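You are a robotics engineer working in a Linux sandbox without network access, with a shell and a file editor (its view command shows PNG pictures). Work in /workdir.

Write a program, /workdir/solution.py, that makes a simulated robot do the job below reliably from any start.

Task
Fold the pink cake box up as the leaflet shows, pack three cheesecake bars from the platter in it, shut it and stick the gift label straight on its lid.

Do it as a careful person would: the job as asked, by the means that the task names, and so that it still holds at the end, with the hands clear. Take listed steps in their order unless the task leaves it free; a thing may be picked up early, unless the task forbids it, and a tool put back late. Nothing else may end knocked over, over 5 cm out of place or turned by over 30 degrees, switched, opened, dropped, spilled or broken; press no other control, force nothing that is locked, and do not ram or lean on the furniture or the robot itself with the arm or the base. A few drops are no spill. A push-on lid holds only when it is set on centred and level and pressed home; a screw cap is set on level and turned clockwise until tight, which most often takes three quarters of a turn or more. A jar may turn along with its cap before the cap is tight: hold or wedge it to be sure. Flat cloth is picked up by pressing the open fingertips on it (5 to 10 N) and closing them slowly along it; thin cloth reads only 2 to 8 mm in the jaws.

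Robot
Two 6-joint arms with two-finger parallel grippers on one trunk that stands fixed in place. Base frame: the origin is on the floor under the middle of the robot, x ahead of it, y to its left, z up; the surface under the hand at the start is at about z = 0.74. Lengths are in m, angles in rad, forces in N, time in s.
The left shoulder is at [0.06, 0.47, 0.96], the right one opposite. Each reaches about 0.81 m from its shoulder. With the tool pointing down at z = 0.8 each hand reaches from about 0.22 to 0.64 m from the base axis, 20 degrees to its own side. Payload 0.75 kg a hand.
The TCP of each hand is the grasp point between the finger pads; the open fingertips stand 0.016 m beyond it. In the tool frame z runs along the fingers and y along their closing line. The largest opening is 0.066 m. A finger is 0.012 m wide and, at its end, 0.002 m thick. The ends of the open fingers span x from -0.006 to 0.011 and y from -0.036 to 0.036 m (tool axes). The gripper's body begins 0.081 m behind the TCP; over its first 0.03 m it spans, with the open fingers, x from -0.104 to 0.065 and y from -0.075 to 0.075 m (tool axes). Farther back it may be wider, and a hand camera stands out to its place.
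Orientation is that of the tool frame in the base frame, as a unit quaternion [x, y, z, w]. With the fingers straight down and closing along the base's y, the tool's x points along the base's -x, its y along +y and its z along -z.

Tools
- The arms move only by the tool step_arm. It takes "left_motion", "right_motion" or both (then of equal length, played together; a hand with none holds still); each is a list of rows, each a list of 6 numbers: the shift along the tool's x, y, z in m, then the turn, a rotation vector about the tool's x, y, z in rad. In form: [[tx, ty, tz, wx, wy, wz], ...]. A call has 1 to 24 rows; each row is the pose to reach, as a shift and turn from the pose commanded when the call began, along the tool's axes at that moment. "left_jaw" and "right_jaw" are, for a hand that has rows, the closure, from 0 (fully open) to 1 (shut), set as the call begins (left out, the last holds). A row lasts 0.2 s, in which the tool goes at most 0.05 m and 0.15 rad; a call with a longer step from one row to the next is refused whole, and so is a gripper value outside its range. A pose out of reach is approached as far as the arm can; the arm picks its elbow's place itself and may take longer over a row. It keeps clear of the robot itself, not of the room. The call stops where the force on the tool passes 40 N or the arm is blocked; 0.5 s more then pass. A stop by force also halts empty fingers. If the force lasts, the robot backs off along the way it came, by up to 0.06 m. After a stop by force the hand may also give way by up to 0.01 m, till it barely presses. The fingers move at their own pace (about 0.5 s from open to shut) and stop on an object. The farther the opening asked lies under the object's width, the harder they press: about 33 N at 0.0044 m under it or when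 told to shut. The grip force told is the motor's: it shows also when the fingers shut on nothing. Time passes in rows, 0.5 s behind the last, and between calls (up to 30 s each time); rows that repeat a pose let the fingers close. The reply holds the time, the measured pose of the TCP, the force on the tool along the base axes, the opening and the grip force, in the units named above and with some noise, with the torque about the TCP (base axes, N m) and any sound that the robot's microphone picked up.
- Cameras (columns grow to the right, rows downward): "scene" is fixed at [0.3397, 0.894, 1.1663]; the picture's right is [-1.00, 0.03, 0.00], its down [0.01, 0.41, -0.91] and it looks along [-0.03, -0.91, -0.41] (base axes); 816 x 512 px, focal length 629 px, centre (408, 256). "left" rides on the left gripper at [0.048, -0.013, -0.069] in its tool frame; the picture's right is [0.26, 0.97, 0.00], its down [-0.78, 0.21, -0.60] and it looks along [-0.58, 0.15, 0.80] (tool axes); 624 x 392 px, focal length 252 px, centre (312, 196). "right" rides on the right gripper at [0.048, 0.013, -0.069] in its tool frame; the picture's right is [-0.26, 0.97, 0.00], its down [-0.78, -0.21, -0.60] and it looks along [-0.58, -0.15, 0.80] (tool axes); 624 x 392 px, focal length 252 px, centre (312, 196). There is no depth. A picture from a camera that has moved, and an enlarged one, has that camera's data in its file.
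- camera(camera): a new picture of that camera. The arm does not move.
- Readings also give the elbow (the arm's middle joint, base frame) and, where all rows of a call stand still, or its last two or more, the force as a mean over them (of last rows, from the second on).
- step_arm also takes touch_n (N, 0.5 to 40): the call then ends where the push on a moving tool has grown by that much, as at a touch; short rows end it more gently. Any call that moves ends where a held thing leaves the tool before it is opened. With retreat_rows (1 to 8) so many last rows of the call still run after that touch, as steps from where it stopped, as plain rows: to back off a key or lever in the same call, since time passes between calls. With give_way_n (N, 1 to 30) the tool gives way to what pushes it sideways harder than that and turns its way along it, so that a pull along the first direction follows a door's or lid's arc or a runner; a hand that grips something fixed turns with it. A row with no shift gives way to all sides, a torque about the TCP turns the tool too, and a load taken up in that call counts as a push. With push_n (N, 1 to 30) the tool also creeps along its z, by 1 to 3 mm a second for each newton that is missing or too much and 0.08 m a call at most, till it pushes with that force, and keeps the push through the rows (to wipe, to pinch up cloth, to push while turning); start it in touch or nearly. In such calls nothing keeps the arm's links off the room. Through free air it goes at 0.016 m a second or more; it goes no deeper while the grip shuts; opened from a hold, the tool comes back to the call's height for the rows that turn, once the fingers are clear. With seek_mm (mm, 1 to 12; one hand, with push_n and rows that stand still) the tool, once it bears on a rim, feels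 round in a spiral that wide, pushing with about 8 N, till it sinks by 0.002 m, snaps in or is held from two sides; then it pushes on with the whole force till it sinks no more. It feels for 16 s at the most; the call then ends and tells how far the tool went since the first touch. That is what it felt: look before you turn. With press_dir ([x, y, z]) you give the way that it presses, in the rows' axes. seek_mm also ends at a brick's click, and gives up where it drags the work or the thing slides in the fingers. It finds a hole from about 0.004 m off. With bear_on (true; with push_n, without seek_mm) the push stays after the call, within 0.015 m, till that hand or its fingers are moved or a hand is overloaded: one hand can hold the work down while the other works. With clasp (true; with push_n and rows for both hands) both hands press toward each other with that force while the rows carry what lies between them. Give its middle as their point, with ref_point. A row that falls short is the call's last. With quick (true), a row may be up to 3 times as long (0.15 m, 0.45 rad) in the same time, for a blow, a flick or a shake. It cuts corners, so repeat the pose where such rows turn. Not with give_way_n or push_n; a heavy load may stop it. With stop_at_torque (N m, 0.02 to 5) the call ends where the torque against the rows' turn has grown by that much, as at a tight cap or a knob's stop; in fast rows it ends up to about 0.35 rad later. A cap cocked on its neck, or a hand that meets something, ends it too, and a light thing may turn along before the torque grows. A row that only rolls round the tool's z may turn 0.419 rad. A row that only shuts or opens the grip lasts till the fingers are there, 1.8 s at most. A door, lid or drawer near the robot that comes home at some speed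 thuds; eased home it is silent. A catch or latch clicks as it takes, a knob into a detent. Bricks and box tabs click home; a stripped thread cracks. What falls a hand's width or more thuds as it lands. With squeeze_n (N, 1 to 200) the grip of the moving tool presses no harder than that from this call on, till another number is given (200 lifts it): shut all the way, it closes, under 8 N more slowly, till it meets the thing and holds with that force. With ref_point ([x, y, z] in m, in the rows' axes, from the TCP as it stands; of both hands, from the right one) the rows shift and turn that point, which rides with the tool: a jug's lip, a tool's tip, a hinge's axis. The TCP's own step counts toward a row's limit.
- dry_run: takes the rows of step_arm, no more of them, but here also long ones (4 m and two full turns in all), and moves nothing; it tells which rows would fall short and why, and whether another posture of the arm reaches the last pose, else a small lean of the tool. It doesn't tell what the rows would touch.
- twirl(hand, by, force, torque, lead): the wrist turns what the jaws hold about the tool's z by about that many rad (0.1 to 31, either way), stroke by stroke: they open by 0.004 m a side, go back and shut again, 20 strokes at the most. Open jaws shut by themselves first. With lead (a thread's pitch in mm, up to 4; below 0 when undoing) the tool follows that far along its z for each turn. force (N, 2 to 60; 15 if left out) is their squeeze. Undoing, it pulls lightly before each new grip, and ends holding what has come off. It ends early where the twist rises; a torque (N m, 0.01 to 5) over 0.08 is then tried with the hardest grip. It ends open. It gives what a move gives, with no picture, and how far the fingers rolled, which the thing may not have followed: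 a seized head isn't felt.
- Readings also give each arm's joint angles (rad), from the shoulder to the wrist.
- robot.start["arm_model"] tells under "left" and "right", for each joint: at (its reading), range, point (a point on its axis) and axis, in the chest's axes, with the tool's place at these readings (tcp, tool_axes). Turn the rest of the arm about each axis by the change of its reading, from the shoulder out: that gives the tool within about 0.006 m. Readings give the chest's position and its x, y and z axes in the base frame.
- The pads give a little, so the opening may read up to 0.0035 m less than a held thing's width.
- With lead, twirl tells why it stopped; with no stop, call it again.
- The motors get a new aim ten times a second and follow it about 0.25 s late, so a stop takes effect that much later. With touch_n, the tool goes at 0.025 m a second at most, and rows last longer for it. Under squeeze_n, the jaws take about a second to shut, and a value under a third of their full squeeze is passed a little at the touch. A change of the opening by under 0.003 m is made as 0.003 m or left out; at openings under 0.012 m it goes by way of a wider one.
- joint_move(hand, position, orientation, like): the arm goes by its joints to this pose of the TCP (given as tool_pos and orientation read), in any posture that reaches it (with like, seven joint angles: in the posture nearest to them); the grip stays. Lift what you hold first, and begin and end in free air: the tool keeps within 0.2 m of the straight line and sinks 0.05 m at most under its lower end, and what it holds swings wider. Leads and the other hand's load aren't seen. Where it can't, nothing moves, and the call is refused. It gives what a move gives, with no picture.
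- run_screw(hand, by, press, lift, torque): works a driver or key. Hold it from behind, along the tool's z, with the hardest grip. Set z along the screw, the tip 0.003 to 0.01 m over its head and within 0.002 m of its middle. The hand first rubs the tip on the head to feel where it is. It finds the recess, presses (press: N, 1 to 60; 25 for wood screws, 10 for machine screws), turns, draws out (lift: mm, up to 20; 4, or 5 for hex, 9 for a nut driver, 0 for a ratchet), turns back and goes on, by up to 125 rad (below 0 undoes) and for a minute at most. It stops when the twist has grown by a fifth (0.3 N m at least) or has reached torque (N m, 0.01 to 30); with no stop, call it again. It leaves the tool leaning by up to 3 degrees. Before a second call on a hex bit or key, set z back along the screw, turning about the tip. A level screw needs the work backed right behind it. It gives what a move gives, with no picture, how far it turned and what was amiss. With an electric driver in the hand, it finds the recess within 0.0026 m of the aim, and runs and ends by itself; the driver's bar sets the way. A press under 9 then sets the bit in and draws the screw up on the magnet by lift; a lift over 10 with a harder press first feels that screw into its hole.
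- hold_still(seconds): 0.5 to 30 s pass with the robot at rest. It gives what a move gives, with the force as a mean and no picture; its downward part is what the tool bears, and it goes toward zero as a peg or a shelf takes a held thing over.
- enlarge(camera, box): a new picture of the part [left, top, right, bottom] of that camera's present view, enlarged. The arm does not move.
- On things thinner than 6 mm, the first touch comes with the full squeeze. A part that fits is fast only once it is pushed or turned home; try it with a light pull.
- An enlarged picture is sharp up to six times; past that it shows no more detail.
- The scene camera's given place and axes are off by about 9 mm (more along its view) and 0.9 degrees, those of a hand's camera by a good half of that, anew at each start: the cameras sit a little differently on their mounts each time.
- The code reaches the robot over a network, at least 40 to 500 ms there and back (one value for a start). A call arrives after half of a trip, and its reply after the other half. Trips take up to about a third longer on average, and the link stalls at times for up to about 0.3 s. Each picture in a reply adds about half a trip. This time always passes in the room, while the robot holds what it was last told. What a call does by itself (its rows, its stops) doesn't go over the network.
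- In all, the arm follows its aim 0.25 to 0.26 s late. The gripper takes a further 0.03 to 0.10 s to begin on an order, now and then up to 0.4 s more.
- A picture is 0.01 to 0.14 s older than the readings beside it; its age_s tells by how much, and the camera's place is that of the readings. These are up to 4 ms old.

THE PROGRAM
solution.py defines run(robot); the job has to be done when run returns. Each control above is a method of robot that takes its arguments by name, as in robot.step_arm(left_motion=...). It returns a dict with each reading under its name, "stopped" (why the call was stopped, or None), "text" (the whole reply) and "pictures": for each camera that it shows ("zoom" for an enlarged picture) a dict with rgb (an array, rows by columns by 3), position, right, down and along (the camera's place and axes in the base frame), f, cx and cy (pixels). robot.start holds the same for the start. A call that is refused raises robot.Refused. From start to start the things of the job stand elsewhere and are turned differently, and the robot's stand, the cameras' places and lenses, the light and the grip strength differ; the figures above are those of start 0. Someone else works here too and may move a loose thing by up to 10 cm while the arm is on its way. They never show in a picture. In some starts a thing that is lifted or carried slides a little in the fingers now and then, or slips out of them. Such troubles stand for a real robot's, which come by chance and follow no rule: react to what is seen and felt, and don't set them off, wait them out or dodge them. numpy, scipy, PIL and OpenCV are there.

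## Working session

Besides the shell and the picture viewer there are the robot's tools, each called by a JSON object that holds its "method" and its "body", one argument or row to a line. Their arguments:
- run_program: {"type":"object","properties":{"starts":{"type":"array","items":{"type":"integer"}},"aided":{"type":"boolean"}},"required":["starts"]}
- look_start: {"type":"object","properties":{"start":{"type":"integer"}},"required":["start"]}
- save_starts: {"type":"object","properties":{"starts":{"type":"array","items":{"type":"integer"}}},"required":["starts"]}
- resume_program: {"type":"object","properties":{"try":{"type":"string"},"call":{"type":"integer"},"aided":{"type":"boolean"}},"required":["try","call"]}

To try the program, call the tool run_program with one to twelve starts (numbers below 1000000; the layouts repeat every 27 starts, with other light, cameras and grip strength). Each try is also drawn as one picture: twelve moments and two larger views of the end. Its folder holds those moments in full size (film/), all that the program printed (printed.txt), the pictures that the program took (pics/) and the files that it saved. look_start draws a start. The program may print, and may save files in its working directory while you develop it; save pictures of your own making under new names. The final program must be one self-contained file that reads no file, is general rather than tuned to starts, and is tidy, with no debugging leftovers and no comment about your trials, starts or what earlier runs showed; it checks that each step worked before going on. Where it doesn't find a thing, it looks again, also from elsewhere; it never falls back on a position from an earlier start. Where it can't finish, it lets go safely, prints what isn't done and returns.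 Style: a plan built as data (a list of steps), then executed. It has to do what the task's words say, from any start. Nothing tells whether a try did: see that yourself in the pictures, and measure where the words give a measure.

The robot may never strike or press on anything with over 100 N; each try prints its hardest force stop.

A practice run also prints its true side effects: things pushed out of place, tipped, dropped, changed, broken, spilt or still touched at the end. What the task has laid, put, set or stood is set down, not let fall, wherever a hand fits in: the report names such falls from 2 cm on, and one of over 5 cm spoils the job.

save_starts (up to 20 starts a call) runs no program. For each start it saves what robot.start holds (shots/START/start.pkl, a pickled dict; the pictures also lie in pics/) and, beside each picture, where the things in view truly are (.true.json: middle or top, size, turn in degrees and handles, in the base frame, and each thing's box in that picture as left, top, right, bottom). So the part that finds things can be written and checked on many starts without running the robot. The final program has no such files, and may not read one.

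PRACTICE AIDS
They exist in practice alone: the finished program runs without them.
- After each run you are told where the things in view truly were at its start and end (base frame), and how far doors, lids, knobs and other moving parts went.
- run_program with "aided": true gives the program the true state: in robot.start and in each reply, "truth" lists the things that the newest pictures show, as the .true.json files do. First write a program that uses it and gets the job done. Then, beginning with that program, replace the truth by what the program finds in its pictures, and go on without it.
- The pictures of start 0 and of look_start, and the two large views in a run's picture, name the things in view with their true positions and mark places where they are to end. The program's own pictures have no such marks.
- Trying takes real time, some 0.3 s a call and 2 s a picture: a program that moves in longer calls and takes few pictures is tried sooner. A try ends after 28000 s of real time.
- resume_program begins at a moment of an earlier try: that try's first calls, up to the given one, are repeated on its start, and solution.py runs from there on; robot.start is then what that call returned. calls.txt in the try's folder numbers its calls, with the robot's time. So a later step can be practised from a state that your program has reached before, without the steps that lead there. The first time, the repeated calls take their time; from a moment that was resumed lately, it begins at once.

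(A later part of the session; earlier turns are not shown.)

```bash
cd /workdir; cat src/e_things.py; cat src/dev.py
```

```text
BAR = np.array([86, 40, 25])  # mm
LABEL = np.array([70, 90])
FEEDER_TOP = 0.815


def flat(x, y, z, yaw):
    return pose([x, y, z], turn(UP * np.radians(yaw)))


def yaw_of(T):
    return np.degrees(np.arctan2(T[1, 0], T[0, 0]))


def plane(x, y, z):
    """A grid of level points, from two slices."""
    x, y = np.mgrid[x, y]
    return np.dstack([x, y, np.full(x.shape, z)])


def red_patches(view):
    """The red patches on the table, each as the frame (x along it) and the size in mm of its outline."""
    patches = []
    mask = cv2.morphologyEx(view.red, cv2.MORPH_CLOSE, disc(3))
    for contour in cv2.findContours(mask, cv2.RETR_EXTERNAL, cv2.CHAIN_APPROX_NONE)[0]:
        points = view.ground(contour[:, 0], TABLE + 0.029)[:, :2]
        (x, y), size, yaw = cv2.minAreaRect((points / MM).astype(np.float32))
        if 150 < x < 720 and -200 < y < 750 and min(size) > 12:
            patches.append((flat(x * MM, y * MM, TABLE, yaw + 90 * (size[1] > size[0])), np.sort(size)[::-1]))
    return patches


def find_bars(view):
    """The bars whose red tops are seen whole."""
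    return [frame for frame, size in red_patches(view) if np.abs(size - BAR[:2]).max() < 9]


def label_contrast(view, frames):
    """For labels in these frames, by how much each side is whiter just inside it than just outside."""
    t = np.linspace(-0.85, 0.85, 14)
    sides = [(np.c_[t, 0 * t + s], (0, s)) for s in (-1, 1)] + [(np.c_[0 * t + s, t], (s, 0)) for s in (-1, 1)]
    points = np.array([[np.c_[side * LABEL / 2 + d * np.array(out), 0 * t] for side, out in sides] for d in (-1.2, 1.2)]) * MM
    seen = sample(view.whiteness, np.array([view.project(apply(T, points.reshape(-1, 3))) for T in frames]))
    seen = seen.reshape(len(frames), 2, 4, -1).mean(3)
    return seen[:, 0] - seen[:, 1]


def refine_label(view, frame):
    """The label's frame near a guess, and the contrast along its weakest side but the near one."""
    moves = np.mgrid[-2:3, -2:3, -2:3].reshape(3, -1).T
    for step in (3, 1.5, 1.5, 0.5):
        frames = [frame @ flat(x * MM, y * MM, 0, yaw) for x, y, yaw in moves * step]
        contrast = label_contrast(view, frames)
        best = contrast.sum(1).argmax()
        frame = frames[best]
    return frame, contrast[best, 1:].min()


def find_label(view):
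    """The label on its feeder, with y toward the top of its text, or None."""
    spots = plane(slice(0.1, 0.82, 0.003), slice(-0.68, -0.05, 0.003), FEEDER_TOP)
    pixels = view.project(spots)
    image = np.minimum(sample(view.whiteness, pixels), 0.9) + 0.5 * (1 - sample(np.ones(view.shape), pixels))
    offsets, best = plane(slice(-108, 109, 3), slice(-108, 109, 3), 0), (-np.inf, None)
    for yaw in range(-156, -23, 4):
        x, y, _ = (offsets @ turn(UP * np.radians(yaw))).transpose(2, 0, 1)
        label = (np.abs(x) < 35) & (np.abs(y) < 45)
        feeder = (np.abs(x) < 52) & (np.abs(y - 35) < 52) & ~label
        score = cv2.filter2D(image, -1, label / label.sum() - feeder / feeder.sum())
        if score.max() > best[0]:
            best = score.max(), flat(*spots.reshape(-1, 3)[score.argmax()], yaw)
    frame, contrast = refine_label(view, best[1])
    return frame if best[0] > 0.45 and contrast > 0.2 else None


def find_leaflet(views):
    """A frame on the shadow where the leaflet's stand meets the table, with x pointing away, or None."""
    spots = plane(slice(0.5, 0.86, 0.002), slice(-0.3, 0.3, 0.004), TABLE)
    shade = count = 0
    for view in views:
        pixels = view.project(spots)
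        light = cv2.blur(sample(view.light, pixels), (3, 2))
        clear = cv2.erode((sample(view.clear, pixels) > 0.9).astype(np.uint8), np.ones((15, 3)))
        dip = np.minimum(np.roll(light, 6, 0), np.roll(light, -5, 0)) - light
        shade, count = shade + clear * np.clip(dip, -0.05, 0.1), count + clear
    shade = shade / (count + 0.5)
    rows, columns = np.indices(shade.shape)
    lines = [(sample(shade, np.dstack([columns, rows + slope * spots[..., 1] / 0.002])).mean(1), slope)
             for slope in np.arange(-0.25, 0.25, 0.01)]
    depth, slope = max(lines, key=lambda line: line[0].max())
    return flat(spots[depth.argmax(), 0, 0] - 0.003, 0, TABLE, -np.degrees(np.arctan(slope))) if depth.max() > 0.01 else None

# ---------------- dev harness
import pickle, os, glob, re
np.set_printoptions(suppress=True, legacy='1.25', linewidth=200)
TR = {}; THINGS = {}; N = [0]
def soak(r):
    t = r.get('truth')
    if t is None: return
    t = t['things'] if isinstance(t, dict) else t
    THINGS['bars'] = [x for x in t if x['name'] == 'cheesecake bar'] or THINGS.get('bars')
    for x in t:
        THINGS[x['name']] = x
    TR.clear()
    for x in t:
        if 'now' in x: TR[x['name'][14:]] = x['now']
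class Proxy:
    def __init__(s, r): s._r = r; s.start = r.start; s.Refused = r.Refused; soak(r.start)
    def __getattr__(s, k):
        f = getattr(s._r, k)
        def g(**kw):
            N[0] += 1; r = f(**kw); soak(r); s.__dict__['last'] = r
            if 'time_s' in r: s.__dict__['time'] = r['time_s']
            m = [l for l in r.get('text', '').split('\n') if l.strip() and not re.match('(left_|right_|chest |time_s|truth|picture|Picture|scene|left:|right:|left joints allow|right joints allow)', l)]
            if m and k not in ('camera', 'enlarge', 'dry_run'): print('   TEXT', N[0], k, [l[:300] for l in m[:3]])
            return r
        return g
SHORT = lambda k: ''.join(w[0] for w in k.split()).upper()
def ang(*keys):
    if keys: return [TR.get(k) for k in keys]
    return ' '.join(f'{SHORT(k)}={v:.0f}' for k, v in sorted(TR.items()) if abs(v) > 1.5)
def true_box():
    x = THINGS['pink cake box']
    return pose([x['centre'][0], x['centre'][1], 0.74], turn(UP * np.radians(x['yaw'])))
def key(r): return '/workdir/ck/%.2f_%.4f_%.4f.pkl' % (r['time_s'], r['left_tool_pos'][0], r['right_tool_pos'][0])
def checkpoint(job, i, name):
    api = job.bot.api; job.bot.wait(0.5); job.bot.api = None
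    def plain(o): return {k: v for k, v in o.__dict__.items()}
    pickle.dump((i, N[0], {k: v for k, v in job.__dict__.items() if k != 'bot'}, [{k: v for k, v in a.__dict__.items() if k != 'chain'} for a in job.bot.arms], START[0], THINGS), open(key(api.last), 'wb'))
    job.bot.api = api
    b = THINGS.get('pink cake box')
    print(f'== call {N[0]} t={api.time:.0f} next {i}:{name} | {ang()} |', b and (b['centre'], b['yaw'], b['tilt']))
START = [None]
def run(robot):
    api = Proxy(robot); first = 0
    if robot.start['time_s'] > 0.2:
        c = sorted(glob.glob('/workdir/ck/*.pkl'), key=lambda f: sum(abs(float(a) - float(b)) * w for a, b, w in zip(os.path.basename(f)[:-4].split('_'), os.path.basename(key(robot.start))[:-4].split('_'), (1, 1000, 1000))))[0]
        first, N[0], jd, ad, st, th = pickle.load(open(c, 'rb')); print('resume', c, key(robot.start))
        api.start = START[0] = st; job = Job(api); job.__dict__.update(jd); THINGS.update(th); soak(robot.start)
        for a, d in zip(job.bot.arms, ad): 
            raw = pose(robot.start[a.name + '_tool_pos']); a.synced = True; a.__dict__.update(d); a.pushed = a.push
            if norm(raw[:3, 3] - a.raw[:3, 3]) > 0.001:
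                print('DRIFTED', a.name, (raw[:3, 3] - a.raw[:3, 3]).round(4)); a.read(robot.start)
                if not a.push.any(): job.bot.sync(a); N[0] -= 0
    else:
        START[0] = {k: v for k, v in robot.start.items()}; job = Job(api)
    for i, (name, *args) in enumerate(PLAN):
        if i < first: continue
        if i > first: checkpoint(job, i, name)
        getattr(job, name)(*args)
    checkpoint(job, len(PLAN), 'end')
```

```bash
cd /workdir; sed -n 1,420p src/exp.py
```

```text
class Job:
    def __init__(self, api):
        self.bot = Robot(api)

    def setup(self):
        b = self.bot
        b.right.offset = np.radians([1.01, -0.12, 0.15, -2.37, -0.8, 0.4]); b.left.offset = np.radians([0.44, -0.2, 0.55, -0.21, -1.87, -1.38])
        b.sync(b.left); b.sync(b.right)
        self.locate()

    def locate(self):
        self.box = true_box()

    def way(self, *v):
        return self.box[:3, :3] @ np.array(v, float)

    def at(self, tip, lean=(0, 0), mount=(0, -1), local=TIP):
        R = axes(-self.way(*np.tan(np.radians(lean)), 1), -self.way(*mount, 0))
        return pose(apply(self.box, np.array(tip, float) * MM) - R @ local, R)

    def where(self, arm, local=TIP):
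        return apply(inv(self.box), apply(arm.pose, local)) / MM

    def hold(self, arm, x, y, lean, mount=(0, -1), force=18, high=90, z=3):
        b = self.bot
        b.swing(arm, self.at((x, y, max(high, z + 45)), lean, mount), jaw=0)
        b.settle(arm, self.at((x, y, z + 12), lean, mount))
        b.go(arm, self.at((x, y, z + 2), lean, mount))
        b.go(arm, arm.goal, arm.goal, push=-force * UP)
        if abs(arm.force[2] - force) > 3:
            b.go(arm, arm.goal, push=arm.push + (arm.force[2] - force) * UP)
        print('  hold', self.where(arm).round(1), arm.force)

    def let_go(self, arm, rise=80):
        self.bot.go(arm, arm.goal, push=0)
        self.bot.go(arm, pose(UP * rise * MM) @ arm.goal)

    def shift(self, x, y, yaw):
        b = self.bot; L, R = b.arms; force = 9
        self.hold(L, -180, 0, (0, 0), (1, 0), force=force); self.hold(R, 180, 0, (0, 0), (-1, 0), force=force)
        goal = pose([x, y, 0.74], turn(UP * np.radians(yaw)))
        grips = {a: inv(self.box) @ a.goal for a in b.arms}
        n = int(max(norm(apply(goal @ g, TIP) - a.tip) for a, g in grips.items()) / 0.025) + 1
        for k in range(n):
            B = blend(self.box, goal, (k + 1) / n)
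            for a, g in grips.items():
                way = apply(B @ g, TIP) - apply(a.goal, TIP)
                a.push = 0.5 * force * way / max(norm(way), 0.005) + UP * (a.push[2] + 0.5 * (a.force[2] - force))
            b.move({a: [B @ g] for a, g in grips.items()}, step=0.008)
            print('  dragged', [((a.tip - apply(a.goal, TIP)) / MM).round(1) for a in b.arms], L.force, R.force)
        for a in b.arms: a.push = np.zeros(3)
        b.move({a: [pose(UP * 0.01) @ a.goal] for a in b.arms})
        b.move({a: [pose(UP * 0.07) @ a.goal] for a in b.arms}); self.locate()

    def rock(self, arm, hinge, out, length, mount, top=50, press=22, squeeze=12, gap=4, tilt=-2.0, then=None):
        b = self.bot; out = np.array([*out, 0.0]); hinge = np.array([*hinge, 0.0])
        R0 = self.at(hinge, (0, 0), mount)[:3, :3]
        side = np.sign(R0[:, 1] @ self.way(*out)); axis = np.cross(self.way(*out), UP)
        def A(inner, width, a):
            R = turn(axis * np.radians(a)) @ R0
            return pose(inner - R @ (TIP - np.array([0, side * (width / 2 + 1) * MM, 0])), R)
        fingers = lambda: [self.where(arm, TIP + np.array([0, s * side * arm.width / 2, 0])) - hinge for s in (-1, 1)]
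        o = []
        def W():
            i, e = fingers()
            o.append(f'[{i @ out:.1f},{i[2]:.1f} {e @ out:.1f},{e[2]:.1f} w{arm.width / MM:.1f} F{arm.force @ self.way(*out):.0f},{arm.force[2]:.0f} T{np.array(b.api.last[arm.name + "_ft_torque"]) @ axis:.2f} {ang()}]')
        start = apply(self.box, (hinge + (length + gap - 67) * out + 2.8 * UP) * MM)
        b.swing(arm, A(start + 0.05 * UP, 66, tilt), jaw=66)
        b.settle(arm, A(start + 0.008 * UP, 66, tilt)); W()
        b.go(arm, A(start, 66, tilt)); b.go(arm, arm.goal, arm.goal, push=-press * UP); W()
        b.go(arm, *[arm.goal] * 6, jaw=0, squeeze_n=squeeze); W()
        w = arm.width / MM
        pivot = apply(arm.pose, TIP - np.array([0, side * (w / 2 + 1) * MM, 0])); pivot[2] = start[2]
        for a in (10, 25, top):
            b.go(arm, *[A(pivot, w, x) for x in np.linspace(a - 9, a, 3)], push=-0.7 * press * UP); W()
        b.wait(3)
        if then: then()
        b.go(arm, A(pivot, w, top - 10), A(pivot, w, top / 2))
        b.go(arm, A(pivot + 0.003 * UP, w, top / 2), arm.goal, push=0, jaw=66)
        b.go(arm, pose(0.06 * (UP + 0.2 * self.way(*out))) @ A(pivot, w, top / 2))
        b.api.camera(camera=arm.name); print('  rock', o[2], o[-1], ang()); self.locate()

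    def show(self, arm, lo=TIP):
        print('  ', self.where(arm, lo).round(1), arm.force, ang())


    def peek(self, arm, cam='scene'):
        self.bot.api.camera(camera=cam); x = THINGS['pink cake box']
        print('  ', *self.where(arm).round().astype(int), 'F', *arm.force.round().astype(int), ang(), '|', *(np.array(x['centre']) * 1000).round().astype(int), int(x['yaw']), x['tilt'])

    def back_ear(self, s, e, a=90, tilt=0, back=0, up=0, rho=17, r=36, phi=36):
        X, Y = np.eye(3)[:2]
        T = self.box @ about(np.array([0, -56.5, 0]) * MM, X, tilt) @ about(np.array([0, 56.5, 1.4]) * MM, X, a) @ about(np.array([s * 90, 0, 1.4]) * MM, Y, -s * e)
        R = axes((-s * cosd(phi), -sind(phi), 0), (s * sind(phi), -cosd(phi), 0))
        return pose(UP * up * MM) @ T @ pose(np.array([s * (90 + rho), 56.5 + r, 1.4]) * MM - R @ (TIP + [0, 0, back * MM]), R)

    def seesaw(self):
        b = self.bot; L, R = b.arms
        G = lambda **k: self.back_ear(-1, 20, 0, 30, **k)
        b.swing(L, G(back=90, up=100), True)
        b.go(L, G(back=70, up=30), jaw=66)
        b.swing(R, self.at((30, -92, 80), (20, 18), (-1, 0)), jaw=0)
        b.go(R, self.at((30, -88, 42), (20, 18), (-1, 0)))
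        b.go(R, self.at((30, -97, 25), (20, 18), (-1, 0)), self.at((30, -102, 5), (20, 18), (-1, 0)), step=0.008, push=-6 * UP)
        b.settle(L, G(back=60, up=-5))
        b.go(L, G(up=-5), step=0.015)
        b.go(L, *[G()] * 5, jaw=0, squeeze_n=200); self.peek(L); print(L.width)
        b.go(R, self.at((30, -100, 50), (20, 5), (-1, 0)), self.at((220, -90, 140), (20, 5), (-1, 0)), push=0)

    def back_wall(self):
        b = self.bot; L, R = b.arms
        G = lambda a: self.back_ear(-1, np.clip(30 * (90 - a) / 60, -22, 28), a)
        arc = lambda a, up=0, r=50: self.at((45, 56.5 + r * cosd(a), 3 + r * sind(a) + up), (12, 10), (1, 0))
        b.go(L, G(45), step=0.01)
        b.go(L, *[G(x) for x in range(60, 141, 10)], push=-6 * UP, step=0.01); self.peek(L)
        b.swing(R, self.at((200, 40, 120), (12, 10), (1, 0)), jaw=0)
        b.go(R, self.at((60, 40, 90), (12, 10), (1, 0))); b.settle(R, arc(136, 15)); b.go(R, arc(136), arc(140)); self.peek(R)
        b.go(L, *[L.goal] * 2, jaw=36, push=0); self.peek(R)
        b.go(R, arc(147), arc(154), step=0.005, push=-12 * UP); self.peek(R)
        b.wait(6); self.peek(R)
        b.go(R, arc(147), arc(138), step=0.005, push=-3 * UP); self.peek(R)
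        b.go(L, *[L.goal] * 5, jaw=0, push=-4 * UP); self.peek(L); print(L.width)
        b.go(R, arc(138, 20), self.at((60, 40, 90), (12, 10), (1, 0)), self.at((220, 0, 140), (12, 10), (1, 0)), push=0)
        b.go(L, *[G(x) for x in (130, 120, 108)], self.back_ear(-1, -3, 92), push=-3 * UP); self.peek(L)
        self.locate()
        hold = inv(self.box) @ L.goal
        self.box = pose([0.335, 0, 0.74], turn(UP * np.radians(-90)))
        b.go(L, self.box @ hold, step=0.01); self.peek(L)

    def fold_back_ear(self, s):
        b = self.bot; arm, other = self.hands(s)
        self.locate()
        self.hold(other, -s * 138, -25, (0, -10), (-s, 0), force=22)
        if s > 0:
            self.park(s); b.swing(arm, self.back_ear(s, 10, back=120, up=60), True)
            b.settle(arm, self.back_ear(s, -9, back=60), jaw=40)
            b.go(arm, self.back_ear(s, -9), step=0.015)
            b.go(arm, *[arm.goal] * 5, jaw=0, squeeze_n=200); self.peek(arm); print(arm.width)
        b.go(arm, *[self.back_ear(s, e) for e in range(0, 141, 20)], push=0)
        b.wait(6); self.peek(arm)
        b.go(arm, *[self.back_ear(s, e) for e in (120, 100, 92)]); self.peek(arm)
        b.go(arm, *[arm.goal] * 2, jaw=24); self.peek(arm)
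        b.go(arm, self.back_ear(s, 88, back=30, up=20), self.back_ear(s, 85, back=70, up=50)); self.peek(arm)
        b.swing(arm, self.on(s, (220, -80, 170)))
        self.let_go(other, 120); self.peek(arm); self.locate()

    def front2(self):
        self.rock(self.bot.right, (45, -56.5), (0, -1), 56.6, (-1, 0), 50)

    def hands(self, s):
        b = self.bot
        return (b.right, b.left) if s > 0 else (b.left, b.right)

    def on(self, s, tip, lean=(0, 0), mount=(0, -1), inner=0):
        T = self.at((s * tip[0], *tip[1:]), (s * lean[0], lean[1]), (s * mount[0], mount[1]))
        return pose(T[:3, 1] * np.sign(T[:3, 1] @ self.way(s, 0, 0)) * inner / 2 * MM) @ T

    def park(self, s):
        self.bot.swing(self.hands(s)[0], self.on(s, (250, -30, 160)))

    def side_rock(self, s, top=45):
        self.park(-s)
        self.rock(self.hands(s)[0], (s * 163.2, -10), (s, 0), 61, (0, -1), top)

    def front_push(self):
        b = self.bot; L, R = b.arms
        self.hold(R, 138, 0, (18, 0), (1, 0), force=25)
        arc = lambda a, r, ly: self.at((35, -56.5 - r * cosd(a), 1 + r * sind(a)), (-15, ly), (0, -1))
        b.swing(L, self.at((35, -125, 90), (-15, 5), (0, -1)), jaw=0)
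        b.go(L, self.at((35, -124, 16), (-15, 5), (0, -1))); self.peek(L)
        b.go(L, arc(25, 58, 5), arc(40, 52, 0), arc(55, 50, -5), arc(70, 50, -10), *[arc(a, 52, -12) for a in (85, 100, 115, 130, 145, 160)], step=0.008, push=-4 * UP); self.peek(L)
        b.wait(12); self.peek(L)
        b.go(L, *[arc(a, 52, -12) for a in (130, 110, 90, 70)], arc(65, 60, -10), arc(75, 110, -10), step=0.015, push=0)
        self.peek(L); self.locate()

    def fold_front_ear(self, s):
        b = self.bot; arm, other = self.hands(s)
        if s > 0:
            self.let_go(arm, 120); self.hold(other, -s * 138, -25, (0, -10), (-s, 0), force=22)
        G = lambda e, z=36, rho=30: self.on(s, (90 + rho * cosd(e), -57.5 + rho * sind(e), z), (0, 0), (-cosd(e), -sind(e)))
        b.swing(arm, G(0, 100), jaw=36); b.settle(arm, G(0, 75)); b.go(arm, G(0))
        b.go(arm, *[arm.goal] * 5, jaw=0, squeeze_n=200); self.peek(arm, arm.name); print(arm.width)
        b.go(arm, *[G(e) for e in (20, 40, 55, 70, 85, 100, 115, 130, 140)])
        b.wait(8); self.peek(arm, arm.name)
        b.go(arm, *[G(e) for e in (120, 100, 90)])
        b.go(arm, *[arm.goal] * 2, jaw=24)
        b.go(arm, G(88, 110)); self.peek(arm); self.locate()

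    def see(self, s):
        arm = self.hands(s)[0]; n = 'right' if s > 0 else 'left'; self.bot.api.camera(camera=arm.name)
        print('  ', *self.where(arm).round().astype(int), 'F', *arm.force.round().astype(int), *ang(n + ' outer wall', n + ' wall top', n + ' inner wall', 'front wall', n + ' front ear', n + ' back ear'), round(arm.width / MM, 1))

    def lift_side(self, s):
        b = self.bot; arm, other = self.hands(s)
        if other.push.any(): self.let_go(other, 110)
        if arm.push.any(): self.let_go(arm, 110)
        self.park(s); self.locate()
        self.hold(other, -s * 45, -22, (-s * 4, 0), (-s, 0), force=24, high=110)
        P = lambda x, z, w=0, lean=0: self.on(s, (x, -8, z), (lean, 0), inner=-w)
        b.swing(arm, P(230, 60, 40), jaw=40); b.settle(arm, P(230, 8, 40))
        b.go(arm, *[P(*x, 40) for x in ((219, 9), (211, 22), (199, 34), (183, 42), (170, 42))], step=0.008)
        b.go(arm, *[P(166, 42)] * 5, jaw=0, squeeze_n=200); self.see(s)
        Q = lambda o, lean, up=40, r=70: P(93.2 + r * cosd(o) + up * sind(lean), 1.4 + r * sind(o) + up * cosd(lean), 0, lean)
        b.go(arm, *[Q(o, 0) for o in range(10, 91, 10)], step=0.012); self.see(s)
        b.wait(3)
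        b.go(arm, Q(70, 10), Q(55, 15)); b.go(arm, *[arm.goal] * 2, jaw=56); self.see(s)

    def crease_top(self, s):
        b = self.bot; arm, other = self.hands(s)
        P = lambda x, z, w=0, lean=0: self.on(s, (x, -8, z), (lean, 0), inner=-w)
        Q = lambda o, lean, up=1.5, r=63.1: P(93.2 + r * cosd(o) + up * sind(lean), 1.4 + r * sind(o) + up * cosd(lean), 0, lean)
        b.settle(arm, Q(48, 15)); self.see(s)
        b.go(arm, Q(56, 15), Q(65, 15), jaw=20)
        b.go(arm, *[Q(70, 15)] * 4, jaw=0); self.see(s)
        b.go(arm, *[Q(*x) for x in ((60, 0), (55, -10), (45, -20), (35, -28), (27, -28))], step=0.008)
        b.wait(4); self.see(s)
        b.go(arm, Q(36, -22), Q(44, -15)); b.go(arm, *[arm.goal] * 2, jaw=30)
        b.go(arm, Q(44, -15, 80)); self.see(s)

    def roll(self, s, X=97):
        b = self.bot; arm, other = self.hands(s); inward = self.way(-s, 0, 0); w = 45
        P = lambda x, z, lean, w=w: self.on(s, (x, -22, z), (lean, max(0, 8 - lean / 2)), inner=-w)
        def see():
            f = [self.where(arm, TIP + [0, k * arm.width / 2, 0]) for k in (-1, 1)]
            print('   fingers', *[p[[0, 2]].round(1) for p in f], 'push %.1f' % (arm.push @ inward), end=''); self.see(s)
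        b.swing(arm, P(240, 85, 30, 64), True, jaw=64); b.settle(arm, P(205, 56, 33, 64))
        b.go(arm, P(150, 46, 33, 64), P(125, 42, 33, 64), step=0.008, push=2 * inward); see()
        b.go(arm, P(110, 44, 33, 64), step=0.008); see()
        w = 50
        b.go(arm, P(110, 46, 35, w)); b.go(arm, arm.goal, jaw=w); see()
        for z, lean in ((48, 35), (46, 26), (43, 18), (39, 10)):
            b.insist(arm, P(X, z, lean, w), along=inward, step=0.005); see()
        for w, z in ((41, 39), (32, 38), (23, 37)):
            b.go(arm, P(X - 1, z, 2, w)); b.insist(arm, arm.goal, arm.goal, jaw=w, along=inward); see()

    def seat(self, s):
        b = self.bot; arm, other = self.hands(s); inward = self.way(-s, 0, 0)
        P = lambda x, z, lean, w: self.on(s, (x, -22, z), (lean, max(0, 8 - lean / 2)), inner=-w)
        def see():
            f = [self.where(arm, TIP + [0, k * arm.width / 2, 0]) for k in (-1, 1)]
            print('   fingers', *[p[[0, 2]].round(1) for p in f], 'push %.1f' % (arm.push @ inward), b.heard, end=''); self.see(s)
        b.go(arm, P(95, 28, 2, 23), push=0, step=0.005); see()
        b.go(arm, P(90.3, 28, 1, 0), jaw=12); b.go(arm, *[arm.goal] * 4, jaw=0, squeeze_n=200); see()
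        b.go(arm, *[arm.goal] * 2, jaw=0, squeeze_n=13); see()
        for z in (18, 10, 2):
            b.go(arm, P(90.3, z, 1, 0), step=0.002); see()
        b.go(arm, P(90.3, self.where(arm)[2], 2, 0)); b.go(arm, arm.goal, jaw=30, squeeze_n=200); see()

    def press_top(self, s):
        b = self.bot; arm, other = self.hands(s)
        b.go(arm, pose(UP * 0.08) @ arm.goal); self.see(s)
        P = lambda z: self.on(s, (87.5, -8, z), (3, -8), (1, 0))
        b.swing(arm, self.on(s, (150, -30, 120), (3, -8), (1, 0)), jaw=0)
        b.settle(arm, P(95), P(78)); b.go(arm, P(68)); self.see(s)
        for f in (12, 24):
            b.go(arm, P(67), P(67), push=-f * UP); print(b.heard, end=''); self.see(s)
        self.let_go(arm, 40); self.see(s)

    def clear(self):
        for s in (1, -1):
            arm = self.hands(s)[0]
            if arm.push.any(): self.let_go(arm, 110)
            self.bot.go(arm, self.on(s, (150, -40, 130), (3, -8), (1, 0)) if s > 0 else arm.goal)
            self.park(s)
        self.bot.api.camera(camera='scene'); self.locate()

    def pack(self, x):
        b = self.bot; L = b.left
        b.swing(L, pose([0.42, 0.36, 0.95], axes(-UP, (1, 0, 0))), jaw=66); b.api.camera(camera='left')
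        bars = [t for t in THINGS['bars'] if t['centre'][1] > 0.2]; t = min(bars, key=lambda t: t['centre'][1]); print(t)
        bar = pose([*t['centre'][:2], 0.746], turn(UP * np.radians(wrap(t['yaw'], 180) - 90)))
        grip = lambda z: pose(np.array([0, -8, z]) * MM, axes((0, sind(10), -cosd(10)), (0, 1, 0))) @ pose(-TIP)
        b.swing(L, bar @ grip(70)); b.settle(L, bar @ grip(40)); b.go(L, bar @ grip(10), step=0.015)
        b.go(L, L.goal, jaw=0, squeeze_n=4.5); print('  width', L.width, b.api.last['left_finger_force'])
        b.go(L, *[L.goal] * 3); print('  width', L.width, b.api.last['left_finger_force'], apply(inv(bar), L.tip))
        b.go(L, bar @ grip(45), step=0.015)
        at = lambda x, y, z: self.box @ pose(np.array([x, y, z]) * MM) @ grip(10)
        b.go(L, at(-170, 0, 45), at(-150, 0, 80), step=0.02); b.settle(L, at(x, 2, 80), step=0.02)
        b.settle(L, at(x, 3, 35), step=0.015); b.go(L, at(x, 3, 1), step=0.008); print('  ', self.where(L).round(1), L.force, L.width)
        b.go(L, L.goal, L.goal, jaw=46, squeeze_n=200); b.go(L, at(x, 3, 30), at(x, -5, 100), step=0.015)
        self.bars()

    def bars(self):
        self.bot.api.camera(camera='left'); self.locate()
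        print('  bars', [((apply(inv(self.box), t['centre']) / MM).round(1), t['yaw'] - THINGS['pink cake box']['yaw'], t['tilt']) for t in THINGS['bars']])

    def spread(self):
        b = self.bot; L = b.left
        P = lambda z: self.at((0, 0, z), (0, -10))
        b.go(L, P(80), jaw=0); b.settle(L, P(42)); b.go(L, P(12), step=0.008)
        for w in (15, 28, 40):
            b.go(L, L.goal, L.goal, jaw=w)
        b.go(L, P(100)); self.bars()

    def lid_frame(self, lam=0):
        X = np.eye(3)[0]
        return self.box @ about(np.array([0, 56.5, 1.4]) * MM, X, 89.5) @ about(np.array([0, 119.5, 1.4]) * MM, X, lam)

    def flap(self, T, s, x, y, phi, back=0, off=0):
        R = axes((-s * cosd(phi), -sind(phi), 0), (s * sind(phi), -cosd(phi), 0))
        return T @ pose(np.array([s * x, y, 1.4 + off]) * MM - R @ (TIP + [0, 0, back * MM]), R)

    def clamp(self, s):
        b = self.bot; arm = self.hands(s)[0]
        P = lambda z: self.on(s, (52, -56.5, z), (12, 0), (1, 0))
        b.swing(arm, P(110), jaw=30); b.settle(arm, P(80)); b.go(arm, P(42), step=0.015)
        b.go(arm, *[arm.goal] * 4, jaw=0, squeeze_n=200); b.go(arm, arm.goal, push=-18 * UP); print('  clamp', arm.width, arm.force)

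    def unclamp(self, s):
        b = self.bot; arm = self.hands(s)[0]
        b.go(arm, arm.goal, push=0); b.go(arm, arm.goal, jaw=30); b.go(arm, self.on(s, (65, -60, 110), (12, 0), (1, 0)))

    def lidsee(self, arm):
        self.bot.api.camera(camera='scene'); x = THINGS['pink cake box']
        print('  ', *self.where(arm).round().astype(int), 'F', *arm.force.round().astype(int), 'w %.1f' % (arm.width / MM), *ang('lid', 'tuck flap', 'left lid wing', 'right lid wing'), '|', *(np.array(x['centre']) * 1000).round().astype(int), int(x['yaw']), x['tilt'])

    def fold_tuck(self, top=120):
        b = self.bot; R = b.right
        self.bars(); self.clamp(-1)
        G = lambda a, back=0: self.flap(self.lid_frame() @ about(np.array([0, 229.1, 1.4]) * MM, (1, 0, 0), a), 1, 60, 264, 20, back)
        b.swing(R, G(0, 110), TUCK_FLIP, jaw=40); b.settle(R, G(0, 50)); b.go(R, G(0), step=0.015)
        b.go(R, *[R.goal] * 4, jaw=0, squeeze_n=200); self.lidsee(R)
        b.go(R, *[G(a) for a in np.linspace(0, top, 9)]); self.lidsee(R)
        b.go(R, G(top - 20), G(top - 40), G(top - 48)); b.go(R, R.goal, jaw=30); b.go(R, G(top - 48, 90)); self.lidsee(R)

    def wing_frame(self, s, e):
        return self.lid_frame() @ about(np.array([s * 81.8, 0, 1.4]) * MM, (0, 1, 0), -s * e)

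    def turn_wing(self, s, top=105):
        b = self.bot; arm, other = self.hands(s)
        if s < 0:
            self.unclamp(-1); self.park(-1); self.clamp(1)
        G = lambda e, back=0: self.flap(self.wing_frame(s, e), s, 115, 182, 20, back)
        b.swing(arm, G(0, 90), WING_FLIP, jaw=40); b.settle(arm, G(0, 45)); b.go(arm, G(0), step=0.015)
        b.go(arm, *[arm.goal] * 4, jaw=0, squeeze_n=200); self.lidsee(arm)
        b.go(arm, *[G(e) for e in np.linspace(0, top, 7)]); self.lidsee(arm)
        b.go(arm, G(top - 20), G(top - 42)); b.go(arm, arm.goal, jaw=30); b.go(arm, G(top - 42, 50), G(25, 70)); self.lidsee(arm)

    def squeeze_wing(self, s):
        b = self.bot; arm, other = self.hands(s)
        S = lambda x, w, rear=5: self.flap(self.lid_frame(), s, x, 180, 22, 0, w / 2 - rear)
        inward = self.way(-s, 0, 0)
        b.settle(arm, S(150, 37, 12), jaw=37); b.go(arm, S(110, 37, 12), S(82, 37, 12), step=0.01, push=3 * inward); self.lidsee(arm)
        b.insist(arm, S(66, 37, 12), along=inward, step=0.01, within=2); self.lidsee(arm)
        b.insist(arm, S(52, 37, 10), along=inward, step=0.01, within=2); self.lidsee(arm)
        b.go(arm, *[S(50, 22, 3)] * 6, jaw=0, squeeze_n=9, push=0); self.lidsee(arm)
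        b.go(arm, S(50, 30, 4), jaw=30, squeeze_n=200); b.go(arm, S(56, 40, 5), jaw=42); b.go(arm, S(70, 44), S(100, 44), S(150, 44), step=0.008); self.lidsee(arm)

    def close(self, a=117, d=35, w=39):
        b = self.bot; L, R = b.arms
        self.unclamp(1); self.park(1); self.park(-1); b.api.camera(camera='scene'); self.locate()
        self.hold(L, -87, -20, (-35, 0), (-1, 0), force=18, z=68)
        def P(y, z, lean, w=w):   # tip of the front finger
            T = self.at((35, y, z), (15, lean), (-1, 0))
            return pose(T[:3, 1] * np.sign(T[:3, 1] @ self.way(0, 1, 0)) * w / 2 * MM) @ T
        def C(lam, lean):
            return P(56.5 - 109.6 * sind(lam) - d * sind(lam + a) + 1.4 * cosd(180 - lam - a) * -1, 64.4 + 109.6 * cosd(lam) + d * cosd(lam + a) + 1.4 * sind(lam + a), lean)
        b.swing(R, P(30, 240, 0), jaw=w); b.settle(R, P(30, 212, 0)); self.lidsee(R)
        b.go(R, P(28, 175, 0), C(0, 0), step=0.008, push=-5 * UP); self.lidsee(R)
        for lam in (12, 22, 32):
            b.go(R, C(lam, 0), step=0.006, push=-4 * UP + self.way(0, -2, 0)); self.lidsee(R)
        for lam in (44, 54, 62, 68, 73):
            b.go(R, C(lam, 32 - lam), step=0.006, push=-2 * UP + self.way(0, -1, 0)); self.lidsee(R)
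        A = self.where(R, TIP + [0, np.sign(R.pose[:3, 1] @ self.way(0, 1, 0)) * w / 2 * MM, 0]); print('   A', A)
        Q = lambda y, z, lean: P(y - w * cosd(lean), z + w * sind(lean), lean)
        b.go(R, Q(A[1], A[2] - 2, -25), Q(A[1], A[2] - 4, -10), Q(A[1] - 2, A[2] - 5, 0), push=-4 * UP); self.lidsee(R)
        b.go(R, P(-58, A[2] - 6, 0), jaw=60); b.go(R, P(-62, 66, 0), step=0.005); self.lidsee(R)
        b.go(R, R.goal, R.goal, push=-12 * UP); self.lidsee(R)
        self.let_go(R, 50); self.lidsee(R); b.wait(5); self.lidsee(R)

    def label_look(self):
        b = self.bot; L, R = b.arms
        self.let_go(L, 80); self.park(-1); self.park(1); b.api.camera(camera='scene')
        t = THINGS['gift label']; print(t)
        lab = pose(t['centre'], turn(UP * np.radians(t['yaw'])))
        G = lambda y, z, down: lab @ pose(np.array([0, y, z]) * MM, axes((0, cosd(down), -sind(down)), (1, 0, 0))) @ pose(-TIP)
        b.swing(R, G(-110, 70, 60), jaw=66); r = b.api.camera(camera='right'); b.api.enlarge(camera='right', box=[156, 0, 468, 196])
        b.api.enlarge(camera='scene', box=[590, 380, 816, 512]); b.api.enlarge(camera='scene', box=[600, 130, 816, 380])

    def lsee(self, box=[520, 330, 816, 512]):
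        self.bot.api.enlarge(camera='scene', box=box); t = THINGS['gift label']; R = self.bot.right
        print('  ', t['centre'], t['yaw'], t['tilt'], t['size'], t['foot_top_z'], R.force.round(), R.width, R.tip.round(3))

    def peel(self):
        b = self.bot; L, R = b.arms
        t = THINGS['gift label']; lab = pose(t['centre'], turn(UP * np.radians(t['yaw'])))
        G = lambda y, z, down, back=0: lab @ pose(np.array([0, y, z]) * MM, axes((0, cosd(down), -sind(down)), (1, 0, 0))) @ pose(-TIP - [0, 0, back * MM])
        b.swing(R, G(-33, 0, 45, 60), jaw=28); b.settle(R, G(-33, 0, 45, 25)); b.settle(R, G(-33, 0, 45), step=0.01); self.lsee()
        b.go(R, *[R.goal] * 4, jaw=0, squeeze_n=200); self.lsee()
        b.go(R, G(-31, 15, 40), step=0.005); self.lsee()
        b.go(R, G(-28, 35, 30), step=0.005); self.lsee()
        b.go(R, G(-28, 65, 30), step=0.005); self.lsee([480, 240, 816, 450])
        b.go(R, G(-50, 100, 30), step=0.01); self.lsee([440, 200, 776, 410]); b.api.camera(camera='right')

    def stick(self):
        b = self.bot; L, R = b.arms; self.locate()
        lab = self.box @ pose(np.array([20, 0, 66]) * MM); box = [250, 230, 520, 400]
        G = lambda y, z, down, back=0: lab @ pose(np.array([0, y, z]) * MM, axes((0, cosd(down), -sind(down)), (1, 0, 0))) @ pose(-TIP - [0, 0, back * MM])
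        def see():
            self.lsee(box); print('      ', (apply(inv(lab), THINGS['gift label']['centre']) / MM).round(), (apply(inv(lab), R.tip) / MM).round(), THINGS['pink cake box']['centre'], THINGS['pink cake box']['yaw'])
        b.go(R, G(-25, 90, 25), step=0.02); b.settle(R, G(-22, 55, 25)); see()
        b.go(R, G(-22, 38, 25), step=0.004); see()
        b.go(R, G(-27, 22, 28), G(-30, 9, 35), step=0.004); see()
        self.hold(L, 15, 20, (-30, 0), (-1, 0), force=10, z=68); see()
        b.go(R, R.goal, R.goal, jaw=12); see()
        b.go(R, G(-45, 6, 35), G(-62, 6, 35), step=0.004, push=self.way(0, -3, 0)); see()
        b.go(R, G(-62, 40, 40), push=0); see(); self.park(1)
        P = lambda y, z: self.at((20, y, 66 + z), (-10, 0), (-1, 0))
        b.go(L, L.goal, push=0); b.go(L, P(20, 12))
        for y in (37, 7, -7, -22, -37):
            b.go(L, P(y, 12), P(y, 0), push=0, step=0.008); b.go(L, L.goal, push=-6 * UP); print(L.force.round(), end=''); b.go(L, P(y, 12), push=0)
        b.go(L, P(0, 80)); see(); self.park(-1); b.wait(10); see()

TUCK_FLIP = True; WING_FLIP = True
PLAN = [('setup',), ('shift', 0.36, 0, -90)] * 3 + [('front2',), ('side_rock', -1), ('side_rock', 1), ('park', -1), ('seesaw',), ('back_wall',), ('fold_back_ear', -1), ('fold_back_ear', 1), ('front_push',), ('fold_front_ear', -1), ('fold_front_ear', 1), ('lift_side', -1), ('crease_top', -1), ('roll', -1), ('seat', -1), ('press_top', -1), ('lift_side', 1), ('crease_top', 1), ('roll', 1), ('seat', 1), ('press_top', 1)]
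PLAN += [('clear',), ('pack', -28), ('pack', 28), ('spread',), ('pack', 0)]
PLAN += [('fold_tuck',), ('turn_wing', 1), ('squeeze_wing', 1), ('turn_wing', -1), ('squeeze_wing', -1)]
PLAN += [('close',)]
```

```bash
cd /workdir; sed -n 420,425p src/exp.py; cat dev/survey_exp.py; cat chk.py; cat dev/tcal.py; cat lay.py; python3 lay.py; ls runs | tail -30; nproc; free -g
```

```text
PLAN += [('close',)]
PLAN += [('label_look',)]
PLAN += [('peel',)]
PLAN += [('stick',)]

SURVEY = [  # fingertip, lean of the fingers forward and inward, bearing of the camera's view
    ((0.29, 0.30, 1.00), (12, 0), 0),
    ((0.36, 0.17, 0.99), (22, 8), 25),
    ((0.33, 0.24, 0.90), (0, 40), 90),
    ((0.46, 0.22, 0.92), (-10, 12), 125),
    ((0.50, 0.14, 0.93), (-12, 8), 170),
    ((0.29, 0.16, 0.89), (25, 10), 40),
]
def survey_pose(s, tip, lean, bearing):
    z = (np.tan(np.radians(lean[0])), s * np.tan(np.radians(lean[1])), -1)
    R = axes(z, (-cosd(bearing), -s * sind(bearing), 0))
    return pose(np.array(tip) * (1, -s, 1) - R @ TIP, R)

def run(robot):
    import pickle
    b = Robot(robot); log = []
    for a in b.arms: b.sync(a)
    for stop in SURVEY:
        b.move({b.left: [survey_pose(-1, *stop)], b.right: [survey_pose(1, *stop)]}, {a: 0 for a in b.arms}, step=0.04)
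        for a in b.arms:
            r = robot.camera(camera=a.name)
            log.append((a.name, a.q, a.raw, r['pictures'][a.name], r.get('truth')))
    b.move({b.left: [survey_pose(-1, *SURVEY[0])], b.right: [survey_pose(1, *SURVEY[0])]}, step=0.04)
    r = robot.camera(camera='scene'); log.append(('scene', None, None, r['pictures']['scene'], r.get('truth')))
    print(robot.hold_still(seconds=0.5)['time_s'])
    pickle.dump((dict(robot.start), log), open('log.pkl', 'wb'))
"""dry check of the plan's reach with a perfect robot"""
import pickle,numpy as np,sys,solution as S
from scipy.spatial.transform import Rotation
st=pickle.load(open('shots/5/start.pkl','rb'))
class Fake:
    start=st
    def __init__(s): s.r=dict(st); s.r['text']=''; s.last=s.r
    def camera(s,**k): return {}
    def enlarge(s,**k): return {}
Fake.last={"left_ft_torque":[0,0,0],"right_ft_torque":[0,0,0]}
api=Fake(); api.last=Fake.last; job=S.Job(api); bot=job.bot
def line():
    f=sys._getframe(2)
    while f.f_code.co_name in ('go','swing','settle','move'): f=f.f_back
    return open('solution.py').read().split('\n')[f.f_lineno-1].strip()[:70]
HP=np.array([(x,y,z) for x in(-22,26) for y in(-75,75) for z in(-62,-85)]+[(62,y,z) for y in(-25,25) for z in(-65,-85)]+[(x,y,z) for x in(-104,-60) for y in(-21,21) for z in(-85,-120)])*.001
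def move(paths,jaws=None,step=0.03,learn=False,**o):
    paths=S.subdivide({a:[a.goal,*p] for a,p in paths.items()},0.03,0.13)
    for a,p in paths.items():
        q=a.q_goal; lo=9; zz=9
        for T in p:
            q,e=a.chain.ik(T,q); lo=min(lo,abs(q[4]))
            tip=S.apply(T,S.TIP); zz=min(zz,S.apply(T,HP)[:,2].min()-0.74)
            if e>0.002: print('   UNREACH',a.name,line(),tip.round(3),round(e,3),q.round(2)); q=a.chain.posture(p[-1])[0]; break
        if zz<0.025: print('   LOW',a.name,line(),round(zz,3))
        if lo<0.3: print('   SINGULAR',a.name,line(),lo)
        a.q=a.q_goal=q; a.raw=a.goal=a.command=p[-1]; a.force=-a.push
def sync(a,q=None):
    if q is not None: a.q=a.q_goal=q; a.raw=a.goal=a.command=a.chain.fk(q)
bot.move=move; bot.sync=sync; bot.wait=lambda s:None
box=[S.pose([0.286,0.003,0.74],S.turn(S.UP*np.radians(-90)))]; S.true_box=lambda:box[0]
S.THINGS["pink cake box"]=dict(centre=[0,0,0],yaw=0,tilt=0)
S.THINGS['bars']=[dict(centre=[0.493,0.299,0.758],yaw=25,tilt=0)]; Fake.last['left_finger_force']=0
S.THINGS['gift label']=dict(centre=[0.562,-0.331,0.815],yaw=-124,tilt=0,size=0,foot_top_z=0)
S.print=lambda *a,**k:None
for name,*args in S.PLAN:
    print(name,args,[a.q.round(1).tolist() for a in bot.arms] if len(sys.argv)>1 else '')
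    if name=='setup': job.locate(); continue
    if name=='shift': box[0]=S.pose([args[0],args[1],0.74],S.turn(S.UP*np.radians(args[2])))
    try: getattr(job,name)(*args)
    except S.Trouble as e: print('   TROUBLE',e); job.locate()
import sys,pickle,time,glob,numpy as np,cv2
exec(''.join(open(f'/workdir/src/{n}.py').read() for n in('a_kin','b_arm','c_model','d_sight','e_things')))
np.set_printoptions(precision=2,suppress=True,linewidth=200)
def load(f):
    st,log=pickle.load(open(f,'rb'))
    cams={n:Camera(n,Arm(n,st)) for n in('left','right')}; cams['scene']=Camera('scene')
    views=[View(cams[n],p,q) for n,q,raw,p,t in log]
    return st,log,cams,views
def loadcal(f):
    st,log,cams,views=load(f); place,err=pickle.load(open(f.replace('log.pkl','cal.pkl'),'rb'))
    for n,c in cams.items(): c.correct(err[n])
    for v in views: v.update()
    return st,log,cams,views,Box(*place)
def draw(view,box,reach=3):
    im=np.clip(view.rgb*190,0,255).astype(np.uint8).copy(); e=box.edges()
    for p in view.project(view.facing(e)): cv2.circle(im,tuple(np.clip(p,-3000,3000).round().astype(int).tolist()),0,(0,0,255),-1)
    f,px,n,_=view.borders(e,reach)
    for p in px: cv2.circle(im,tuple(p.round().astype(int).tolist()),1,(0,255,0),-1)
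    return im
if __name__=='__main__':
  for f in sys.argv[1:]:
    st,log,cams,views=load(f); t0=time.time()
    box,sd,share=calibrate(views[::-1])
    t=[x for x in (st['truth']['things'] if isinstance(st['truth'],dict) else st['truth']) if x['name']=='pink cake box'][0]
    print(f,'t %.1f'%(time.time()-t0),'box err',(box.place-[*t['centre'][:2],t['yaw']])*[1000,1000,1],sd*[1000,1000,1],round(share,2))
    for n,c in cams.items(): print('  ',n,c.errors()*np.r_[[1000]*3,[1]*(len(c.errors())-3)],c.white)
    e=box.edges(); print('   rms',np.array([np.median(np.abs(v.misfit(e,*v.borders(e,3)[:3])[0])) for v in views]),[len(v.borders(e,3)[0]) for v in views])
    pickle.dump((box.place,{n:c.errors() for n,c in cams.items()}),open(f.replace('log.pkl','cal.pkl'),'wb'))
import json,glob,sys,pickle
for s in sorted(int(p.split('/')[1]) for p in glob.glob('shots/*')):
    T={}
    bars=[]
    for c in ['scene','left','right']:
        for t in json.load(open(f'shots/{s}/pics/000_{c}.true.json'))['things']:
            if t['name']=='cheesecake bar':
                if t['centre'] not in [b['centre'] for b in bars]: bars.append(t)
            else: T[t['name']]=t
    st=pickle.load(open(f'shots/{s}/start.pkl','rb'))
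    def f(n):
        t=T.get(n)
        return '-' if t is None else f"{t['centre']} {t['yaw']:.0f}"
    print(s,'box',f('pink cake box'),T['pink cake box']['size'],'lab',f('gift label'),'plat',f('platter'),len(bars),bars[0]['size'],[round(b['yaw']) for b in bars], 'cam',st['pictures']['scene']['position'])
0 box [0.252, -0.017, 0.741] -99 [0.186, 0.113, 0.003] lab [0.427, -0.271, 0.815] -99 plat [0.346, 0.375, 0.743] 55 3 [0.086, 0.04, 0.025] [53, 57, 58] cam [0.3397 0.894  1.1663]
1 box [0.31, 0.004, 0.741] -55 [0.186, 0.113, 0.003] lab [0.458, -0.262, 0.815] -83 plat - 3 [0.086, 0.04, 0.025] [85, 89, 90] cam [ 0.2198 -0.8383  1.0539]
2 box [0.498, 0.003, 0.741] 109 [0.186, 0.113, 0.003] lab [0.426, -0.362, 0.815] -67 plat [0.336, 0.481, 0.743] -48 3 [0.086, 0.04, 0.025] [-50, -45, -46] cam [ 0.0236 -0.9653  1.255 ]
3 box [0.36, -0.051, 0.741] -117 [0.186, 0.113, 0.003] lab [0.426, -0.352, 0.815] -114 plat - 3 [0.086, 0.04, 0.025] [162, 163, 158] cam [ 0.3602 -0.8333  1.2424]
4 box [0.392, 0.091, 0.741] 64 [0.186, 0.113, 0.003] lab [0.482, -0.27, 0.815] -87 plat - 3 [0.086, 0.04, 0.025] [158, 153, 157] cam [0.2332 1.0245 1.1138]
5 box [0.286, 0.003, 0.741] -90 [0.186, 0.113, 0.003] lab [0.562, -0.331, 0.815] -124 plat [0.465, 0.371, 0.743] 22 3 [0.086, 0.04, 0.025] [20, 25, 24] cam [ 0.2682 -0.8257  1.163 ]
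6 box [0.353, 0.017, 0.741] -44 [0.186, 0.113, 0.003] lab [0.418, -0.374, 0.815] -85 plat - 3 [0.086, 0.04, 0.025] [-65, -69, -64] cam [0.0851 0.8775 1.2299]
7 box [0.34, 0.064, 0.741] -84 [0.186, 0.113, 0.003] lab [0.612, -0.272, 0.815] -119 plat [0.552, 0.357, 0.743] 112 3 [0.086, 0.04, 0.025] [114, 115, 110] cam [ 0.1483 -0.7972  1.1386]
8 box [0.379, -0.01, 0.741] -59 [0.186, 0.113, 0.003] lab [0.535, -0.344, 0.815] -87 plat - 3 [0.086, 0.04, 0.025] [118, 117, 113] cam [0.298  0.9221 1.2295]
9 box [0.336, 0.188, 0.741] -120 [0.186, 0.113, 0.003] lab [0.431, -0.289, 0.815] -83 plat - 3 [0.086, 0.04, 0.025] [154, 153, 149] cam [0.0836 1.0441 1.0977]
10 box [0.451, -0.049, 0.741] 138 [0.186, 0.113, 0.003] lab [0.288, -0.389, 0.815] -75 plat - 3 [0.086, 0.04, 0.025] [138, 137, 133] cam [ 0.2527 -0.8989  1.2329]
11 box [0.348, -0.013, 0.741] -92 [0.186, 0.113, 0.003] lab [0.408, -0.407, 0.815] -116 plat - 3 [0.086, 0.04, 0.025] [18, 19, 14] cam [0.1202 0.937  1.132 ]
12 box [0.359, 0.029, 0.741] -119 [0.186, 0.113, 0.003] lab [0.554, -0.309, 0.815] -93 plat [0.341, 0.388, 0.743] 10 3 [0.086, 0.04, 0.025] [13, 8, 12] cam [0.2194 0.9654 1.1558]
13 box [0.28, 0.074, 0.741] -80 [0.186, 0.113, 0.003] lab [0.454, -0.274, 0.815] -124 plat [0.412, 0.368, 0.743] -50 3 [0.086, 0.04, 0.025] [-47, -52, -48] cam [ 0.2916 -0.7796  1.2125]
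048_start5
049_start5
050_start5
051_start5
052_start5
053_start5
054_start5
055_start5
056_start5
057_start5
058_start5
059_start5
060_start5
061_start5
062_start5
063_start5
064_start5
065_start5
066_start5
067_start5
068_start5
069_start5
070_start5
071_start5
072_start5
073_start5
074_start0
074_start2
074_start7
074_start9
2
               total        used        free      shared  buff/cache   available
Mem:               3           0           3           0           0           3
Swap:              0           0           0
```

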